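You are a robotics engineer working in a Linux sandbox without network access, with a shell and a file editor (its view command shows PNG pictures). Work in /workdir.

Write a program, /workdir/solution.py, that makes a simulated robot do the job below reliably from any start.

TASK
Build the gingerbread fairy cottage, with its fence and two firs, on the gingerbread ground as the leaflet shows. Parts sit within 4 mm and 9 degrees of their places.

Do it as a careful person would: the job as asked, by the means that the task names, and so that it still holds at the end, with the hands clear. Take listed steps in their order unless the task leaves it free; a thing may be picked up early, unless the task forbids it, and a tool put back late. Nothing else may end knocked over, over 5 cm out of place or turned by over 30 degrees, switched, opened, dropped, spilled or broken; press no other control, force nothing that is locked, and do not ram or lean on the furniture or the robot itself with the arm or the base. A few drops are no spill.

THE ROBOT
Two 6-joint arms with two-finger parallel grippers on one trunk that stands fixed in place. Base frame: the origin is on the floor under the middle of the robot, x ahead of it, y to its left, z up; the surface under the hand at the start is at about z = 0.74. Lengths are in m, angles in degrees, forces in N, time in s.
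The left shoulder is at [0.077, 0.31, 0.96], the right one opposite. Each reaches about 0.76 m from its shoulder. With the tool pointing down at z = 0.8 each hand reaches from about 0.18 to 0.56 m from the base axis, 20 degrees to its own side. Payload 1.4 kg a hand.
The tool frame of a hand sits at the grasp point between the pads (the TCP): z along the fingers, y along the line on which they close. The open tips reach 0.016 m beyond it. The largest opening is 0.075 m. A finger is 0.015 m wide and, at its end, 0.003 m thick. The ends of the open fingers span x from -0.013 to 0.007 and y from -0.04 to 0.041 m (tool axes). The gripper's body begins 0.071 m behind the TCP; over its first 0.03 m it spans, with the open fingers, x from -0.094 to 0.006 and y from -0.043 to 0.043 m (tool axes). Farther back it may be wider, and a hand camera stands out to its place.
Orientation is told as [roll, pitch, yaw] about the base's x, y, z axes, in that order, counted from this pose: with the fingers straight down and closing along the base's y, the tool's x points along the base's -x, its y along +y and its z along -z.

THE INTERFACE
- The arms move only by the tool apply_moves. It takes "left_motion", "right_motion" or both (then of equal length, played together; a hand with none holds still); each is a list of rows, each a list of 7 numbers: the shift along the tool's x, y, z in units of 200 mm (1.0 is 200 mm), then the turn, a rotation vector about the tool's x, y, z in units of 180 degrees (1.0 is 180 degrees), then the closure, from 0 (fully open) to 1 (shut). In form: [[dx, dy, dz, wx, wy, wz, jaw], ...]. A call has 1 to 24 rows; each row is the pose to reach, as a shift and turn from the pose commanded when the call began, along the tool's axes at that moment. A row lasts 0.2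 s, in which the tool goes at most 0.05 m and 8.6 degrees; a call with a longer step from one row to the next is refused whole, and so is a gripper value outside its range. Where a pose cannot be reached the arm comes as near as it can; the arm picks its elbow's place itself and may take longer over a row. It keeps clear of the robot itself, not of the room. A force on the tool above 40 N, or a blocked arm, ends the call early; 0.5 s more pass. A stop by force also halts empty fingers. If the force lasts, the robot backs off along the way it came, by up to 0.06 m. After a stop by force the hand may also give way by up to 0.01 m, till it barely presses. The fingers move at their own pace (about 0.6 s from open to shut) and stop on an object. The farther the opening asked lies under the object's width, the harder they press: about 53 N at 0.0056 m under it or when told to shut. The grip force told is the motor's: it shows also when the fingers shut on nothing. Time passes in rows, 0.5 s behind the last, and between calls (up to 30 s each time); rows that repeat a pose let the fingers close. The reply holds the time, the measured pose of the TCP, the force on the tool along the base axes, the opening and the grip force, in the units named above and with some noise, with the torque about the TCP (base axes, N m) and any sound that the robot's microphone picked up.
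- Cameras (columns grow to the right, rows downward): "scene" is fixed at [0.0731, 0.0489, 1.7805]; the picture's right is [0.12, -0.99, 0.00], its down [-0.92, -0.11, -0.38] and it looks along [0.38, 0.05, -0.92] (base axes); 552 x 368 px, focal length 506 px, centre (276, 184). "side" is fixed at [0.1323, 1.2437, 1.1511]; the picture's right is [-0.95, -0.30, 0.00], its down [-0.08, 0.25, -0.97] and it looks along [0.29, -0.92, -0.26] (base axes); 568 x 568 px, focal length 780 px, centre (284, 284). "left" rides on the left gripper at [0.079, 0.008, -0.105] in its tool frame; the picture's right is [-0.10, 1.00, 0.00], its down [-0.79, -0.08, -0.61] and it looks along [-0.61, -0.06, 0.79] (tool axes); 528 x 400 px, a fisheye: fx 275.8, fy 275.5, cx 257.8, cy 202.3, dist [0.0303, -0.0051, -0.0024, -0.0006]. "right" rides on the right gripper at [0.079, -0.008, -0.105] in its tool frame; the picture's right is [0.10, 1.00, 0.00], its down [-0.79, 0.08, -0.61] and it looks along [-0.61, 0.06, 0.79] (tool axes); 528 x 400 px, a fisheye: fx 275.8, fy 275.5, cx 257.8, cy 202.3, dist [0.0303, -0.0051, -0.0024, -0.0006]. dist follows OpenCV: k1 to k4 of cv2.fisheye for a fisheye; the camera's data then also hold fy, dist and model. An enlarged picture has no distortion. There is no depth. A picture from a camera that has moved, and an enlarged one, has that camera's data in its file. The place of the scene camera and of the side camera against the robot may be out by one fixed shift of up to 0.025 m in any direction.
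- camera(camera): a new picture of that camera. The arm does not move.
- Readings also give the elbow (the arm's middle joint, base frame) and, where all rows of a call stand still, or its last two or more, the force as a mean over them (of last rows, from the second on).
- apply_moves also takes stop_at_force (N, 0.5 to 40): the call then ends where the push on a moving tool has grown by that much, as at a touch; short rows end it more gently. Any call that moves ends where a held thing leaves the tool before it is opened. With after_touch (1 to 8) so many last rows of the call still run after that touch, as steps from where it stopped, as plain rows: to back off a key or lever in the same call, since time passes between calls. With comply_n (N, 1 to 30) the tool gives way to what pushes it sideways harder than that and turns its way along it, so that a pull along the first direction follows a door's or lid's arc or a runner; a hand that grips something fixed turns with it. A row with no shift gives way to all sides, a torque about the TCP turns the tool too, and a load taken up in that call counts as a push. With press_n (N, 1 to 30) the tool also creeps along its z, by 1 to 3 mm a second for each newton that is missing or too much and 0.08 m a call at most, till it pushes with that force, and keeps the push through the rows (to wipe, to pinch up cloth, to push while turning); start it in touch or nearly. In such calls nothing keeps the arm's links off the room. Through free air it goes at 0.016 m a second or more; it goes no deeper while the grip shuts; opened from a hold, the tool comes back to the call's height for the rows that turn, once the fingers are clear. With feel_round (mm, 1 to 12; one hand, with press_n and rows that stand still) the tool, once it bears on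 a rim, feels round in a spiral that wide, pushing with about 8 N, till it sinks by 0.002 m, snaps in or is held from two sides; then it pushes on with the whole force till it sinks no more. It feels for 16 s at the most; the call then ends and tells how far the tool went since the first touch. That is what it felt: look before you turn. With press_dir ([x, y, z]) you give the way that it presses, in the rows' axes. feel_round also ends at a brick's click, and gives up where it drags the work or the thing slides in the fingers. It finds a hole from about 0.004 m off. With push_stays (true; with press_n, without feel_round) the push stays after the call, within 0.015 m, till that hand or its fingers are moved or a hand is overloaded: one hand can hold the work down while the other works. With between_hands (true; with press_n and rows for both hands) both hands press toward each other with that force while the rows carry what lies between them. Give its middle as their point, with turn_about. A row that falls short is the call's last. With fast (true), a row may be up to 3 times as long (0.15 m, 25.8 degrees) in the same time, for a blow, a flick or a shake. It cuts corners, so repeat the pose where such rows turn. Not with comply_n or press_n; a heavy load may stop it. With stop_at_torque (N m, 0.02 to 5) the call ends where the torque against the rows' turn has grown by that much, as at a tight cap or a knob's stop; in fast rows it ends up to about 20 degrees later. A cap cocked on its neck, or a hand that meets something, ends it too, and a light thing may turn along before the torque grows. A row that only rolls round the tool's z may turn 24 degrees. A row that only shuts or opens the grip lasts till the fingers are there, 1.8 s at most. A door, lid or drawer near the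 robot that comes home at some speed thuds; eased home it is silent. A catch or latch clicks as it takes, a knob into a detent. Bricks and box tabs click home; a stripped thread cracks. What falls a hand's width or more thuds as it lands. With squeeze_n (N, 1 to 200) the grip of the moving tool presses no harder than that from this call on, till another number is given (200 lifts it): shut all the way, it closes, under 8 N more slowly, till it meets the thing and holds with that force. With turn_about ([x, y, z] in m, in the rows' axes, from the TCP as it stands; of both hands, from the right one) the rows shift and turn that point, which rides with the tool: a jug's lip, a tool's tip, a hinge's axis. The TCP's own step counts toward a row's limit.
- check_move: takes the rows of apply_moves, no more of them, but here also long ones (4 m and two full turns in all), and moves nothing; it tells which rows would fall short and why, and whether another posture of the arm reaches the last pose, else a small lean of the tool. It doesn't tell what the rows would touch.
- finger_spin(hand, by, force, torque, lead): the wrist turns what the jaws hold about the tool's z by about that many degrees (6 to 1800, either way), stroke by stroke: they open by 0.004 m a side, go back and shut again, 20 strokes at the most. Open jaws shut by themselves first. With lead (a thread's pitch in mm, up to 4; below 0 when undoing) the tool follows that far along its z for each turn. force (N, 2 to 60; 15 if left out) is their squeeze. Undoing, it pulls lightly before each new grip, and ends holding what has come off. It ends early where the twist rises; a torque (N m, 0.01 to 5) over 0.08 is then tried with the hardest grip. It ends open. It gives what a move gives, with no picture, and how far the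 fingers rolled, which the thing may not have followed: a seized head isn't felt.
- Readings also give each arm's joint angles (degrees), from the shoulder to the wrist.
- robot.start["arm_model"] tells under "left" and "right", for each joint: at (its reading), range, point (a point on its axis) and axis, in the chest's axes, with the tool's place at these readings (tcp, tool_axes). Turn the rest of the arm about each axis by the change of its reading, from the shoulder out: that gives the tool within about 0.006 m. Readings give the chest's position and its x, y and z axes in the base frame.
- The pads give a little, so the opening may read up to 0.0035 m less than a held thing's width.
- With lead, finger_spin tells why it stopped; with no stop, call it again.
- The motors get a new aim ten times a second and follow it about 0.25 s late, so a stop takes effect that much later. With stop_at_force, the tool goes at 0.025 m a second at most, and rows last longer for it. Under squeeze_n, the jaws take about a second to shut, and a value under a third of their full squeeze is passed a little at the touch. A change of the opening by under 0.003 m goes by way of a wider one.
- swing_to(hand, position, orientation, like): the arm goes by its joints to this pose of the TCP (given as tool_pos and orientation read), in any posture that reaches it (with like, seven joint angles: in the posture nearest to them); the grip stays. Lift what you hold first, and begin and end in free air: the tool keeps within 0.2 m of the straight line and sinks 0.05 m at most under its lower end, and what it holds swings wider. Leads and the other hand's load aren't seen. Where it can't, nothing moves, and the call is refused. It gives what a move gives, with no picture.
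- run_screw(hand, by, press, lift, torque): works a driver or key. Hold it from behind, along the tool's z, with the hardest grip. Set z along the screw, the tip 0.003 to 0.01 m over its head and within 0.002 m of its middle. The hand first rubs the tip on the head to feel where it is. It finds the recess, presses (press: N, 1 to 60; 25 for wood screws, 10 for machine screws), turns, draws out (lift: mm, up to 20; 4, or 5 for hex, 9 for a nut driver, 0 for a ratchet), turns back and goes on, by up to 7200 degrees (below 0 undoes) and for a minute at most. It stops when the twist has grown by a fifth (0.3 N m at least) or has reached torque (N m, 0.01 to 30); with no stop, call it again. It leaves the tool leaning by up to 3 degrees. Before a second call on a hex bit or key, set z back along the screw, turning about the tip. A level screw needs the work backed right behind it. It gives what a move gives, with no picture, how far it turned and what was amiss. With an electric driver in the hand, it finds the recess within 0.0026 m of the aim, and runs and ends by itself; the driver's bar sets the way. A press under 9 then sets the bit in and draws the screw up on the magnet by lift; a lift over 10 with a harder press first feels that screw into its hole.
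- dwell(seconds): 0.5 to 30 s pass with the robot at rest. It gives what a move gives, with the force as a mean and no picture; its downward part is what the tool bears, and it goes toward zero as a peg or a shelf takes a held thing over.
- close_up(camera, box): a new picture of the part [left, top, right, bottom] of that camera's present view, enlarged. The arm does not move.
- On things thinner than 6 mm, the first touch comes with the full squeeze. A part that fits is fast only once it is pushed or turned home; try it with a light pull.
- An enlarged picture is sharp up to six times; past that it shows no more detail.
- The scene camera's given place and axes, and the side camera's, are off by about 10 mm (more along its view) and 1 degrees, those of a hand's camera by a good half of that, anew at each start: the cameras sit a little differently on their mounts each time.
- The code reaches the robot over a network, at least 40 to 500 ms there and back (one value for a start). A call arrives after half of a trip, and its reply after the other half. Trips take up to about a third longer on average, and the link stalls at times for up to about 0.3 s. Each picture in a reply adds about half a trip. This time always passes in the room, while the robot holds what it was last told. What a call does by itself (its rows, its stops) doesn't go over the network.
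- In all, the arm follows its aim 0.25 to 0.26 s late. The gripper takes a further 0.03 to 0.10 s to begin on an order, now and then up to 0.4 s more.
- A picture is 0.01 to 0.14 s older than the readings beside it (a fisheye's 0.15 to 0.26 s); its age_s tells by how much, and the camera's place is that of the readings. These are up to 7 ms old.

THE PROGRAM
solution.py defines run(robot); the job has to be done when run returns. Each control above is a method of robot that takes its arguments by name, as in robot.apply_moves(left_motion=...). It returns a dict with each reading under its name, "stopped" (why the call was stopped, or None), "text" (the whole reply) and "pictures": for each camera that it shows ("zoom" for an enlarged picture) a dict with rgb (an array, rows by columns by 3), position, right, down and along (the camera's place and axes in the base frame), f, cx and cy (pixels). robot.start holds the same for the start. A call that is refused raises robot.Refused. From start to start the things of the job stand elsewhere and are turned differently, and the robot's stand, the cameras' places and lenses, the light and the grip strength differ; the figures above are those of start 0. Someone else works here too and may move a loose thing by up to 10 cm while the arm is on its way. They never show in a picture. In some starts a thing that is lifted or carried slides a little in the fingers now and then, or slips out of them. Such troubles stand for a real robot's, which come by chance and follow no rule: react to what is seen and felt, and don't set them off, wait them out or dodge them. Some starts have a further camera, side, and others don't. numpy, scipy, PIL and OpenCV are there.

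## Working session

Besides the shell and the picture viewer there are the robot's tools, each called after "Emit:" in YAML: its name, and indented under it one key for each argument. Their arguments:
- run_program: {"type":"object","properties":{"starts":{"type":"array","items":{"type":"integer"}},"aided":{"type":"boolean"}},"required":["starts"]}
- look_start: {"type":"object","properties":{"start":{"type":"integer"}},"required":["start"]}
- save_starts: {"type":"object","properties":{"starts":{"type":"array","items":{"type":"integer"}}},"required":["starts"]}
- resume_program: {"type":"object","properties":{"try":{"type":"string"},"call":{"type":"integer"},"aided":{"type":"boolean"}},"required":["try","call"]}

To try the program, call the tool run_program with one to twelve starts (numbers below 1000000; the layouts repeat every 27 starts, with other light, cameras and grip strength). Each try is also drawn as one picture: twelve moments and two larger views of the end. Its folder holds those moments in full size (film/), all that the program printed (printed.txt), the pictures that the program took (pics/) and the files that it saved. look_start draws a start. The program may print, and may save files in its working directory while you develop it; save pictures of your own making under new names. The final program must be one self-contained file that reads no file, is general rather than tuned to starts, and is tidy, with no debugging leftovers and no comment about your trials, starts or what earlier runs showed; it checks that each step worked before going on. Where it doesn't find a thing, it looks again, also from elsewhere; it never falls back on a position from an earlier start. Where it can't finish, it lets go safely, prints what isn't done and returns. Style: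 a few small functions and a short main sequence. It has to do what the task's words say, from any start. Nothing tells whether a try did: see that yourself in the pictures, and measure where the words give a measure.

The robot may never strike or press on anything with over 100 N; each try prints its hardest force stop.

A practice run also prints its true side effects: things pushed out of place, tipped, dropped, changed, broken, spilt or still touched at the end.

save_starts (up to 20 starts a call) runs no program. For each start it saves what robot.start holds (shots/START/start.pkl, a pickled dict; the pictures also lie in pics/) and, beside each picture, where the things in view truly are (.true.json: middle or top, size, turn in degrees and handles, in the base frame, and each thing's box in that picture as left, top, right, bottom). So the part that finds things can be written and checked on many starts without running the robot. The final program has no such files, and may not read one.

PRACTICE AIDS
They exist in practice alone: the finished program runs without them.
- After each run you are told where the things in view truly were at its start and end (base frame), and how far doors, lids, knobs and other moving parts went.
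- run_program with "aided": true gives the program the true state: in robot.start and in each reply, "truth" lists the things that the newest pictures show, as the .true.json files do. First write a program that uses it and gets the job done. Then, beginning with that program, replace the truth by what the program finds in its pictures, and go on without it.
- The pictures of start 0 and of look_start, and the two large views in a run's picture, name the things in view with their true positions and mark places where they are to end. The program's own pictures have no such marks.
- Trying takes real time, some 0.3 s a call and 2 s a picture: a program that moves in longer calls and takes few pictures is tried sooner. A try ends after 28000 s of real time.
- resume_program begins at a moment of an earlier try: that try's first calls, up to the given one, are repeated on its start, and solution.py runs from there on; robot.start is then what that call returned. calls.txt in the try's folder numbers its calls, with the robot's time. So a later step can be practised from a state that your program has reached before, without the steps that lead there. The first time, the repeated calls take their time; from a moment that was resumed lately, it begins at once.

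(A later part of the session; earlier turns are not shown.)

```bash
cd /workdir && cat src/80_work.py
```

```text
# ---------------------------------------------------------------- handling the parts

def let_go(room, arm, grip):
    """Opens the fingers a little for the part to settle between them, then as far as there is room, and draws them back."""
    arm.load = None
    arm.play([arm.q])
    away = arm.T @ pose(grip.out * (grip.back + 3))
    obstacles = np.r_[room.things(), room.limbs(room.other(arm))]
    roomy = [wide for wide in (15, 19, 28, 38, 50) if keeps_off(hand(wide), np.array([arm.T, away]), obstacles).min() > wide / 8]
    arm.jaws(max(arm.opening, min(grip.width + 4.5, WIDEST)), rows=4)
    if not grip.by_horn:
        arm.jaws(max([grip.opening] + roomy))
    arm.slide(away, pace=0.25, rest=1)


def approach(room, arm, grip, part, views, within=np.eye(4)):
    """Brings the open hand to a part, looks once more and puts the fingers round it. Gives the tool's pose on the part."""
    expected = part.T @ within @ grip.T
    arm.opening = grip.opening
    room.travel(arm, arm.solve(part.T @ within @ grip.away), rest=1)
    if grip.width == 7:
        arm.poise()
    if not measure(room, [part], views + [snap(room, arm, part.centre, part.shape.radius + 15)]):
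        raise Trouble(f"the {part.shape.name} is no longer where it was")
    goal, trim = part.T @ within @ grip.T, np.zeros(6)
    if norm(gap(expected, goal) * (1, 1, 1, 1.5, 1.5, 1.5)) > 18:
        raise Trouble(f"the {part.shape.name} has moved")
    arm.slide(goal @ pose(grip.out * grip.back))
    try:
        near = goal @ pose(grip.out * 27 * grip.by_horn)
        arm.slide(near @ pose(grip.out * 12), pace=0.25)
        passed = arm.close_in(near @ pose(grip.out * 10), near, 1.5, trim, 2)
        if grip.by_horn and passed > -3.5:
            passed, _ = arm.stroke(near, goal, 1, trim)
        if passed < -3.5 - grip.by_neck - 3.5 * (put(goal, arm.hand.tips)[:, 2].min() < TABLE + 3):
            raise Trouble(f"something is in the way of the fingers at the {part.shape.name}")
    except Trouble:
        arm.slide(goal @ pose(grip.out * grip.back), pace=0.25)
        raise
    return grip.T @ nudge(gap(goal, arm.T) * (1, 0, 1, 0, 1, 0))


def grasp(room, hold, part, views):
    arm, grip = hold.arm, hold.grip
    held = approach(room, arm, grip, part, views)
    part.squash = np.maximum(part.squash, np.eye(3)[np.abs(held[:3, 1]).argmax()] * max(1.8 / grip.width, 0.04))
    if not arm.clasp(*((12.5, 2) if part.shape is ROLL else (grip.width, 7))):
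        let_go(room, arm, grip)
        raise Trouble(f"the fingers missed the {part.shape.name}")
    arm.load, arm.grasp, part.built = part, held, False


def pick(room, hold, part, views):
    arm, rise = hold.arm, headroom(room, part)
    room.park(room.other(arm))
    grasp(room, hold, part, views)
    arm.slide(shift(z=rise) @ arm.tool(arm.aim), pace=0.25)


def meeting(room, giver, hold):
    """A posture of the giver in which the other arm can take the part over, and its weight does not twist the grip."""
    part, taker = giver.load, hold.arm
    turns = pose(turn=Rotation.random(30000, RANDOM.integers(1000)).as_rotvec(degrees=True))
    turns[::3] = spin(Z, RANDOM.uniform(0, 360, 10000)) @ UPRIGHT
    middles = RANDOM.uniform((260, -120, 860), (500, 160, 1020), (30000, 3))
    poses = pose(middles) @ turns @ pose(-part.shape.middle)
    q = np.array([[arm.solve(poses @ grip.T), arm.solve(poses @ grip.away)] for arm, grip in ((giver, giver.grip), (taker, hold.grip))])
    tool = poses @ giver.grasp
    lever = np.cross(middles - tool[:, :3, 3], tool[:, :3, 1])[:, 2]
    cost = strain(q).max(1).sum(0) + rows_between(giver.q, q[0, 0]) / 20 + rows_between(taker.q, q[1, 0]) / 40 + abs(lever) / 20
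    obstacles = room.things(but=[part])
    for k in np.argsort(cost)[:40]:
        between = norm(giver.balls(q[0, 0, k])[:, None] - taker.balls(q[1, 0, k])).min()
        space = min(room.clearance(giver, q[0, :, k], obstacles).min(), room.clearance(taker, q[1, :, k], obstacles).min())
        if cost[k] < 100 and between > 150 and space > 25:
            return q[0, 0, k]
    raise Trouble("the hands find no place to meet")


def hand_over(room, giver, hold):
    part, taker = giver.load, hold.arm
    room.park(taker)
    room.travel(giver, meeting(room, giver, hold), rest=1)
    views = [snap(room, giver, part.centre, part.shape.radius + 15)]
    if not examine(room, taker, [part], views, least=2):
        raise Trouble(f"the {part.shape.name} cannot be made out in the hand")
    if not takeover(giver.grip, hold, least=1):
        raise Trouble(f"the {part.shape.name} has shifted in the hand")
    grasp(room, hold, part, views)
    let_go(room, giver, giver.grip)


def resting_poses(room, shape, count):
    """Random poses of a part over the table, more or less flat, at no particular height."""
    lying = UPRIGHT @ spin(Z, RANDOM.uniform(0, 360, count)) if shape is ROLL else spin(X, RANDOM.choice((0, 180 * (shape is not ROOF)), count))
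    tilts = RANDOM.normal(size=(count, 3)) * RANDOM.choice((0, 15, 45), (count, 1))
    spots = pose(lifted(RANDOM.uniform(*room.table, (count, 2)), 0), tilts)
    return spots @ spin(Z, RANDOM.uniform(0, 360, count)) @ lying @ pose(-shape.middle)


def onward(room, part):
    """The holds that can take a part from where it lies flat towards its place, with one hand-over at most."""
    goals = landings(room, part, gentle(part.shape))
    if part.shape in (ROOF, ROLL):
        return goals
    steep = [grip for grip in grips(part.shape) if abs(grip.T[2, 2]) > 0.7 and np.abs(put(grip.T, Hand.corners)[:, 2]).min() > 28]
    return [Hold(arm, grip, 0) for arm in room.arms for grip in steep
            if any(goal.grip is grip if goal.arm is arm else takeover(grip, goal) for goal in goals)]


def set_down(room, arm, pull=0 * Z):
    """Lays what a hand holds on the table, clear of all things and of a pull on the ground, if possible handy for its place."""
    part = arm.load
    poses, outline = resting_poses(room, part.shape, 20000), thin(part.shape.cloud, 80)
    points = put(poses, outline)
    lawns = put(pose(np.outer((0, 0.5, 1), pull)) @ room.ground.T, GROUND.cloud).reshape(-1, 3)
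    taken = np.r_[points_on(room.known(but=[part])), room.racks, lawns]
    space, to_board = (KDTree(np.r_[things[:, :2], [(0, 0)]]).query(points[..., :2])[0].min(1) for things in (taken, room.boards))
    poses[:, 2, 3] += TABLE + 3 + 8 * (to_board < 10) - points[..., 2].min(1)
    q = arm.solve(np.stack([poses @ arm.grasp, poses @ arm.grip.away, shift(z=50) @ poses @ arm.grasp], 1))
    cost = strain(q).max(1) + np.ptp(points[..., 2], axis=1) / 4 + rows_between(arm.q, q[:, 0]) / 10 + 15 * (to_board < 30)
    beyond = box_distance(points[..., :2], *room.table).max(1)
    cost += 2 * np.maximum(40 - space, 0) + 100 * (space < 20) + np.interp(beyond, (-50, 0, 30), (0, 25 * (part.shape is ROLL), 110))
    flat = poses if part.shape is not ROLL else poses @ spin(Z, np.degrees(np.arctan2(-poses[:, 2, 0], poses[:, 2, 1])))
    awkward = [strain(hold.arm.solve(np.array([flat, shift(z=40) @ flat]) @ hold.grip.T)).max(0) for hold in thin(onward(room, part), 24)]
    cost -= 5 * np.log1p(30 * np.sum(np.reshape(awkward, (-1, len(cost))) < 1, 0))
    obstacles = room.things(but=[part])
    for k in np.argsort(cost)[:np.sum(cost < 80)]:
        if room.clearance(arm, q[k], obstacles, hand(arm.grip.opening)).min() > 3:
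            room.travel(arm, q[k, 2])
            arm.slide(poses[k] @ arm.grasp, pace=0.25, rest=1)
            return let_go(room, arm, arm.grip)
    raise Trouble(f"no free spot for the {part.shape.name}")


# ---------------------------------------------------------------- bringing things within reach

LEAD = 30  # how far a towing hand's aim runs ahead of it


def tow(room, riders, ways, pull, views):
    """Pulls things over the table, with a finger that is put in or behind the first of them.

    The soft joints are told more and more until they follow, so that the finger keeps its height and does not tip out.
    """
    hold = cheapest(holds(room, riders[0], riders[0].T, pull + LEAD * unit(pull), ways), riders[0])
    arm = hold.arm
    room.park(room.other(arm))
    approach(room, arm, hold.grip, riders[0], views)
    start, way, trim, lead, done = arm.T, unit(pull), (arm.aim - arm.q) / 2, 0, 0
    try:
        while done < norm(pull) - 4:
            ahead = min(done + 12, norm(pull))
            aim = arm.solve(pose(ahead * way) @ start) + trim + lead * arm.give(way)
            arm.play([np.clip(aim, *LIMITS.T)], stop_at_force=15)
            done = (arm.T - start)[:3, 3] @ way
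            trim += 0.5 * (arm.solve(pose(done * way) @ start) - arm.q)
            lead += 0.6 * (ahead - done)
            if lead > 2.5 * LEAD:
                raise Trouble(f"the {riders[0].shape.name} does not come along")
    finally:
        for part in riders:
            room.found(part, pose((arm.T - start)[:3, 3] * (1, 1, 0)) @ part.T)
        arm.play([arm.q] * 2)
        arm.slide(arm.T @ shift(z=-hold.grip.back), pace=0.25)


def draw_rack_near(room, part):
    """Pulls the rack in which a part stands a little nearer, by the foremost plate in it."""
    riders = [other for other in room.parts if other.racked and norm(other.centre - part.centre) < 180]
    riders.sort(key=lambda other: other.centre[0])
    views, normal = locate(room, riders[0]), riders[0].T[:3, 2] * (1, 1, 0)
    tow(room, riders, [grip for grip in grips(riders[0].shape) if grip.width == 7], -60 * np.sign(normal[0]) * normal, views)
    presumed = riders[0].T
    locate(room, riders[0])
    for other in riders[1:]:
        other.T = pose((riders[0].T - presumed)[:3, 3] * (1, 1, 0)) @ other.T
    room.racks = np.r_[room.racks, points_on(riders)]


def hooks(room, pull):
    """Grips that can shift the ground, with one finger in a slot or behind an edge and the other in the air."""
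    way, pins, found = unit(pull) @ room.ground.T[:3, :3], [], []
    for x, y, *halves in RINGS:
        slot, half = shift(x, y) @ spin(Z, 90 * np.argmax(halves)), max(halves) - 17
        skew = way @ slot[:3, 0]
        pins += [(slot @ shift(half * np.sign(skew)), 0)] + [(slot @ shift(spot), skew) for spot in np.linspace(-half, half, 5)]
    for heading, half, out in (0, 150, 100), (90, 100, 150), (180, 150, 100), (270, 100, 150):
        edge = spin(Z, heading) @ shift(y=-out - 6)
        pins += [(edge @ shift(spot), way @ edge[:3, 0]) for spot in range(20 - half, half, 20) if way @ edge[:3, 1] > 0]
    for pin, skew in filter(lambda pin: abs(pin[1]) < 0.55, pins):  # askew, the finger slides along what it pushes
        cost = abs(np.cross(pin[:3, 3], way)[2]) / 12 - pin[:3, 3] @ way / 50 + 25 * skew ** 2
        for flip, side, lean in grid((0, 180), (1, -1), (-27, -15, 0, 15, 27)):
            T = pin @ spin(Z, flip) @ spin(Y, lean) @ DOWN @ spin(X, 9 * side) @ shift(0, -side * 39, -7)
            found.append(Grip(GROUND, T, WIDEST, cost + (lean / 15) ** 2 - 2 * T[:3, 2] @ way))
    return found


def berth(room, pull, points):
    """How far the points keep from the ground while it is shifted."""
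    local = put(inv(pose(np.outer(np.linspace(0.1, 1, 10), pull)) @ room.ground.T), points)
    return box_distance(local[..., :2], (-160, -110), (160, 110)).min(initial=100)


def in_way(room, pull):
    loose = [part for part in room.parts if part.shape in (ROOF, ROLL) and part.on_table]
    return [part for part in loose if pull.any() and berth(room, pull, points_on([part])) < 10]


def hardship(count):
    """The fewer holds will do, the likelier it is that none is left when things stand a little otherwise."""
    return 12 * np.exp(-count / 2) + HARSH * (count == 0)


def rehearse(room, part, grounds):
    """How hard it would be to put a part in when its turn comes, with the ground at each of the poses."""
    trial, turn, rise = copy.copy(room), room.parts.index(part), (part.entry + HOVER) * Z
    trial.leaflet, trial.parts = room.leaflet[:0], room.parts[turn:]
    takers = pickups(trial, part, gentle)
    tools = np.reshape([part.T @ hold.grip.T for hold in takers], (-1, 4, 4))
    built = lifted(np.concatenate([room.leaflet[:0]] + [put(other.place, other.shape.cloud) for other in room.parts[:turn]]), 0)
    trial.parts = []

    def possible(place):
        free = [(twin, [grip for grip in gentle(part.shape) if keeps_off(hand(grip.opening), twin @ [grip.T, grip.away], built).min() > 2])
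                for twin in twins(part.shape, place)]
        return [[hold for twin, ways in free for hold in holds(trial, part, ground @ twin, rise, ways)] for ground in grounds]

    costs = []
    for ground, *found in zip(grounds, *map(possible, [part.place] + spare_places(part, room.parts[:turn]))):
        goals, *stops = [{(hold.arm, hold.grip) for hold in each if hold.cost < 4.5} for each in found]
        spaces = keeps_off(hand(19), inv(ground) @ tools, thin(built, 400)) if takers else ()
        starts = {(hold.arm, hold.grip) for hold, space in zip(takers, spaces) if space > 15}
        detours = [6 + hardship(len(starts & stop)) + hardship(len(stop & goals)) for stop in stops] + [10] * (part.shape in (ROOF, ROLL))
        costs.append(40 * (not found[0]) + hardship(len(goals) / 2) + min([hardship(len(starts & goals))] + detours))
    return np.array(costs)


def toil(room, pull):
    """How much harder than usual it is to get a finger to where it can shift the ground."""
    if not pull.any():
        return 0
    found = holds(room, room.ground, room.ground.T, pull + LEAD * unit(pull), hooks(room, pull))
    return max(min((hold.cost + hold.grip.cost for hold in found), default=60) - 4, 0)


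def allowed_pulls(room):
    """The shifts of the ground that table, racks and boards allow, each with what speaks against it."""
    x, y = room.ground.T[:2, 3]
    brink = room.boards[:, 0].min(initial=room.table[0][0] + 35) + 35  # any nearer, and the ground might tip off the table
    to_racks, to_boards = (min(wanted, berth(room, 0 * Z, points) - 2) for wanted, points in ((22, room.racks), (6, room.boards)))
    for pull in grid(np.arange(max(335, brink), max(470, x + 10), 20) - x, np.arange(-160, 161, 20), (0,)):
        rubs, shoves = (berth(room, pull - short * unit(pull), room.boards) < to_boards for short in (12, 30))
        if norm(pull) > 20 and -50 < y + pull[1] < 160 and berth(room, pull, room.racks) > to_racks and not shoves:
            yield pull, norm(pull) / 100 + 3 * len(in_way(room, pull)) + 3 * rubs + max(brink + 60 - x - pull[0], 0) / 6


def best_pull(room, reluctance):
    """The shift of the ground that makes the rest of the job easiest; none if it gains little."""
    todo = [part for part in room.parts if not part.built]
    pulls, drawbacks = map(np.array, zip((0 * Z, -reluctance), *thin(list(allowed_pulls(room)), 700 // (len(todo) + 2))))
    ahead, costs = 0, drawbacks
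    scatter = np.exp(-(norm(pulls[1:, None] - pulls) / 24) ** 2)  # a pull does not end just where it should
    for part in todo[::-1]:  # the ground can be shifted again before each of them
        ahead = rehearse(room, part, pose(pulls) @ room.ground.T) + np.minimum(ahead, costs.min() + 14)
        costs = np.r_[ahead[0], scatter @ ahead / scatter.sum(1)] + drawbacks
    return pulls[min([0, *np.argsort(costs)[:12]], key=lambda k: costs[k] + toil(room, pulls[k]))]


def draw_ground(room, pull):
    """Shifts the ground, after laying aside what is in its way."""
    for part in in_way(room, pull):
        views = locate(room, part)
        pick(room, cheapest(pickups(room, part), part), part, views)
        set_down(room, room.holder(part), pull)
    start, views = room.ground.centre, locate_ground(room)
    if norm(room.ground.centre - start) > 15:
        raise Trouble("the ground has moved")
    tow(room, [room.ground], hooks(room, pull), pull + 8 * unit(pull), views)


def bring_near(room):
    """Pulls the racks and the ground nearer, where the hands could not reach all over them."""
    for attempt in range(6):
        try:
            for arm in room.arms:
                if arm.load:
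                    set_down(room, arm)
            if attempt:
                locate_ground(room)
            for part in room.parts:
                if part.racked and part.centre[0] > 500 and not pickups(room, part, gentle):
                    draw_rack_near(room, part)
            pull = best_pull(room, 4 + 5 * attempt ** 0.5)
            if not pull.any():
                return
            draw_ground(room, pull)
        except Trouble as trouble:
            print(f"{trouble}; trying again")


# ---------------------------------------------------------------- putting the parts in

def twin_of(room, part, T):
    """Of a part's place and its twin, the one that is nearer to the pose T."""
    return min(twins(part.shape, part.place), key=lambda twin: norm(gap(room.ground.T @ twin, T)[3:]))


def offset(room, part, point):
    """How a point of the part lies off its place, and how the part is turned, in the place's axes."""
    off = gap(room.ground.T @ twin_of(room, part, part.T) @ pose(point), part.T @ pose(point))
    off[5] *= part.shape is not ROLL
    return off


def seated(room, part):
    """Whether a part sits well within the limits, or will once it is let go.

    A tab cannot be far out along its slot, nor a plate too deep in it. Roofs and roll settle by themselves, except along the ridge.
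    """
    off, held = offset(room, part, part.shape.middle), room.holder(part)
    if part.shape not in (ROOF, ROLL):
        off[:2] *= 0.5 if part.place[2, 3] < 0 else 1, 0.5 if held or off[1] < 0 else 1
    elif part.shape is ROLL:
        off[:3] *= (0.7, 0.3, 1.8) if held else (0.4, 0.4, 0.7)
    elif held:
        off[:3] *= 0.8, 1.8, 0.8
    return norm(off[:3]) < 3 and norm(off[3:]) < 5


def leaning(room, part):
    """Whether a plate has its foot down in its slot, however it leans."""
    off = offset(room, part, (0, 6, 0))
    return part.shape not in (ROOF, ROLL) and norm(off[:3] * (0.5, 1, 0.7)) < 3.5 and norm(off[4:]) < 5 and abs(off[3]) < 30


def corner_first(part, mouth, end, lift):
    """Poses that put a tab into the mouth of its slot with one corner, draw that to the slot's end and lower the other one."""
    foot = part.shape.prisms[0].loops[0]
    half = foot[foot[:, 1] == 0, 0].max()
    return np.array([mouth @ shift(end * (half + along), -down) @ spin(Z, -end * np.degrees(share * lift / (2 * half))) @ shift(-end * half)
                     for along, down, share in ((-2, 0, 1), (3, 3.5, 1), (4, 3.5, 1), (4, 4.5, 0.6), (3, 5.5, 0.2))])


def start_in(room, arm, part, goal, aside, trim):
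    """Dabs a plate lightly at the mouth of its slot, a tab with one corner first, and tells if it went in."""
    mouth, obstacles = shift(z=part.entry) @ goal @ shift(z=aside), room.things(but=[part])

    def merit(way):
        poses = corner_first(part, mouth, *way)
        q = arm.solve(np.r_[shift(z=13) @ poses[:1], poses] @ arm.grasp)
        space = min(room.clearance(arm, q, obstacles, arm.hand).min(), keeps_off(part.shape, poses[:1], obstacles)[0])
        return min(ease(q).min(), 6) + 2 * min(space, 4) + way[1] + way[0] * arm.grasp[0, 3] / 20

    first, *steps = corner_first(part, mouth, *max(grid((1, -1), (5.5, 4, 2.5)), key=merit)) if part.place[2, 3] < 0 else [mouth]
    above, over = (shift(z=height) @ first @ arm.grasp for height in (13, 5))
    arm.slide(above)
    passed = arm.close_in(above, over, 1, trim, (1.6, 9, 0.7) if steps else 1.4, inv(arm.grasp))
    downward = arm.solve(shift(z=-1) @ over) - arm.solve(over)
    trim += downward * np.clip((arm.T - arm.tool(arm.aim - trim))[2, 3] - 0.5, -2, 6)  # friction and weight leave it high or low
    arm.play(np.linspace(arm.aim, arm.aim + downward * np.clip((9 if steps else 10) - passed, 5, 12), 7)[1:])
    if steps:
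        arm.play(arm.solve(np.array(steps) @ arm.grasp) + trim)
    return (mouth - part.T)[2, 3] > 2.5


def push_home(arm, part, goal, trim):
    """Lowers a plate in stages, with a little circling; where it sticks, that grows and the aim is mended. Tells if it got down."""
    height, sway, trim = part.entry - 5, 1.2, trim.copy()
    while sway < 5:
        heights = np.linspace(height, max(height - 14, -4), 9)[1:]
        turn = np.arange(8) * np.pi / 2.5
        circling = np.c_[np.cos(turn), np.sin(turn), np.zeros(8)] * sway * np.linspace(1.5, 0, 8)[:, None].clip(0, 1)
        arm.play(arm.solve(goal @ pose(circling[:, [0, 2, 1]] + np.outer(heights, Y)) @ arm.grasp) + trim)
        over = (part.T - goal)[2, 3]
        if heights[-1] == -4 and over < 2:
            return True
        if over > heights[-1] + 5.9:
            sway += 1.3
            trim += arm.solve(pose(-0.7 * (part.T - goal)[:3, 3] * (1, 1, 0)) @ arm.T) - arm.q
        else:
            height = heights[-1]
    return over < 5.5


def lay_on(arm, part, goal, trim):
    """Lowers a roof into its hooks, or the roll to just over the ridge, where the fingers would meet the roofs."""
    end = shift(z=3 * (part.shape is ROLL)) @ goal @ arm.grasp
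    arm.slide(shift(z=part.entry) @ end)
    return arm.close_in(shift(z=part.entry - 1) @ end, end, 2, trim, 1.5) > -2.5


def watch(room, arm, part, wanted=lambda: True):
    """Measures a part and the ground with both cameras."""
    views = [snap(room, each, *scene(room, part)) for each in (room.other(arm), arm)]
    return examine(room, room.other(arm), [part, room.ground], views, 2, wanted)


def insert(room, arm, part, place):
    """Puts the held part into a place, which is told in the ground's frame, while the other hand watches."""
    observer, trim, down = room.other(arm), np.zeros(6), False
    room.park(observer)
    hover = shift(z=part.entry + HOVER) @ room.ground.T @ place @ arm.grasp
    room.travel(arm, arm.solve(hover))
    arm.bound = np.array([hover, room.ground.T @ place @ arm.grasp, room.ground.T @ place @ arm.grip.away])
    try:
        vantage(room, observer, [part, room.ground], *scene(room, part), [(arm.T @ arm.mount)[:3, 3]])
        for aside in 0, 0, 0.8, -0.8, 0, 1.5, -1.5:
            if not (down and part.shape is ROLL or watch(room, arm, part)):
                raise Trouble(f"the {part.shape.name} cannot be made out over its place")
            goal = room.ground.T @ place
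            try:
                if part.shape in (ROOF, ROLL):
                    down = lay_on(arm, part, goal, trim)
                else:
                    down = start_in(room, arm, part, goal, aside, trim) and push_home(arm, part, goal, trim)
                if down:
                    watch(room, arm, part, lambda: seated(room, part))
                if down and seated(room, part):
                    let_go(room, arm, arm.grip)
                    return watch(room, arm, part, lambda: seated(room, part))
            finally:
                if arm.load:
                    arm.slide(shift(z=(hover - arm.tool(arm.aim))[2, 3]) @ arm.tool(arm.aim), pace=0.25, rest=2)
    finally:
        arm.bound = arm.bound[:0]
    raise Trouble(f"the {part.shape.name} does not go in")


def straighten(room, part, views):
    """Sets a leaning plate upright, with fingers that close round it but do not grip it."""
    place, obstacles, ways = twin_of(room, part, part.T), room.things(but=[part, room.ground]), []
    for grip in filter(lambda grip: grip.width == 7, grips(part.shape)):
        poses, space = room.ground.T @ place @ grip.T @ [shift(z=3), shift(z=-10)], np.inf
        for width in -3, 8, 20, 38, 60:
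            space = min(space, keeps_off(hand(width + 12), poses, obstacles).min())
            ways += [Grip(part.shape, grip.T, width, grip.cost + 30 / width + 20 / space - grip.T[1, 3] / 15)] if width > 8 and space > 4 else []
    hold = cheapest(holds(room, Part(part.shape), room.ground.T @ place, 0 * Z, ways), part)
    room.park(room.other(hold.arm))
    approach(room, hold.arm, hold.grip, room.ground, views, within=place)
    for opening in np.linspace(hold.grip.opening, 9.5, 4)[1:]:
        hold.arm.jaws(opening, rows=2)
    part.T = room.ground.T @ place
    let_go(room, hold.arm, Grip(part.shape, hold.grip.T, 7))


def stop_over(room, part, spare):
    """Stands a part in a spare place for a while."""
    place, part.place = part.place, spare
    try:
        build(room, part, attempts=3)
    finally:
        part.place, part.built = place, False


def worth_laying_down(room, part, hold, whim):
    """Whether a part that has no good way to its place might have one if it were laid on the table anew."""
    prospects = onward(room, part) if hold else landings(room, part, grips(part.shape))
    return room.holder(part) or (whim > 1 or not part.racked) and prospects and pickups(room, part, gentle)


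def carry_in(room, part, views, whim):
    """Takes a part up, hands it over as need be and puts it in, or else makes that possible. Tells if it sits."""
    hold = plan(room, part, whim)
    if hold is None or hold.cost > 16:
        cost, spare = perch(room, part)
        if cost < (24 if hold or whim < 2 else 80):
            return stop_over(room, part, spare)
    if (hold is None or hold.cost > HARSH and whim < 3) and worth_laying_down(room, part, hold, whim):
        if not room.holder(part):
            pick(room, cheapest(pickups(room, part, gentle), part), part, views)
        return set_down(room, room.holder(part))
    if hold is None:
        return bring_near(room)
    if not room.holder(part):
        pick(room, hold, part, views)
    while isinstance(hold.then, Hold):
        hand_over(room, hold.arm, hold.then)
        hold = hold.then
    return insert(room, hold.arm, part, twin_of(room, part, hold.then))


def build(room, part, attempts=10):
    """Brings a part into its place from wherever it is, and tries again where a step does not work."""
    for attempt in range(attempts):
        try:
            if attempt:
                locate_ground(room)
            held = room.holder(part)
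            views = [] if held else locate(room, part)
            if not held and not seated(room, part) and leaning(room, part):
                straighten(room, part, views)
            elif not held and seated(room, part) or carry_in(room, part, views, whim=min(attempt, 3)):
                part.built = True
                return
        except Trouble as trouble:
            print(f"{trouble}; trying again")
    raise Trouble(f"the {part.shape.name} could not be put in")


# ---------------------------------------------------------------- the job

def secure(room, parts):
    """Checks parts that are built in and mends them. One that cannot be mended but is still in stays as it is."""
    for part in parts:
        try:
            build(room, part, attempts=4)
        except Trouble:
            if not part.built:
                raise
            print(f"The {part.shape.name} may not sit well.")


def allot(room):
    """Gives each part its place. Of like parts the nearest goes first, to the place that is farthest from its arm."""
    for shape in dict.fromkeys(part.shape for part in room.parts):
        like = [part for part in room.parts if part.shape is shape]
        shoulder = (60, 300 * room.free_arm(like[0].centre[1]).side)
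        places = sorted((item[1:] for step in LEAFLET for item in step if item[0] is shape),
                        key=lambda item: -norm((room.ground.T @ item[0])[:2, 3] - shoulder))
        for part, T, (place, entry) in zip(like, sorted((part.T for part in like), key=lambda T: T[0, 3]), places):
            part.T, part.place, part.entry = T, place, entry


def touches(part, other):
    return part.shape.distance(put(inv(part.place) @ other.place, other.shape.cloud)).min() < 3


def uppermost(room):
    """The parts that are built in and can still be set right: not the walls, and none that another one but a wall rests on."""
    built = [part for part in room.parts if part.built and part.shape is not WALL]
    return [part for k, part in enumerate(built) if not any(touches(later, part) for later in built[k + 1:])]


def assemble(room):
    """Builds the parts in, in the leaflet's order. Those that a part will cover are checked before it, and all at the end."""
    for part in room.parts:
        if not part.built:
            if rehearse(room, part, [room.ground.T]) > HARSH + 8:
                bring_near(room)
            secure(room, [other for other in uppermost(room) if part.shape is ROOF or touches(part, other)])
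            build(room, part)
    secure(room, uppermost(room))


def run(robot):
    room = Room(robot)
    try:
        for arm in room.arms:
            arm.anchor()
            room.park(arm)
        learn_arms(room, glimpse(robot))
        survey(room)
        allot(room)
        bring_near(room)
        assemble(room)
    except Trouble as trouble:
        print(f"Stopped because {trouble}. Not built in:", ", ".join(part.shape.name for part in room.parts if not part.built))
    for arm in room.arms:
        with contextlib.suppress(Trouble):
            if arm.load:
                set_down(room, arm)
            room.park(arm)
```

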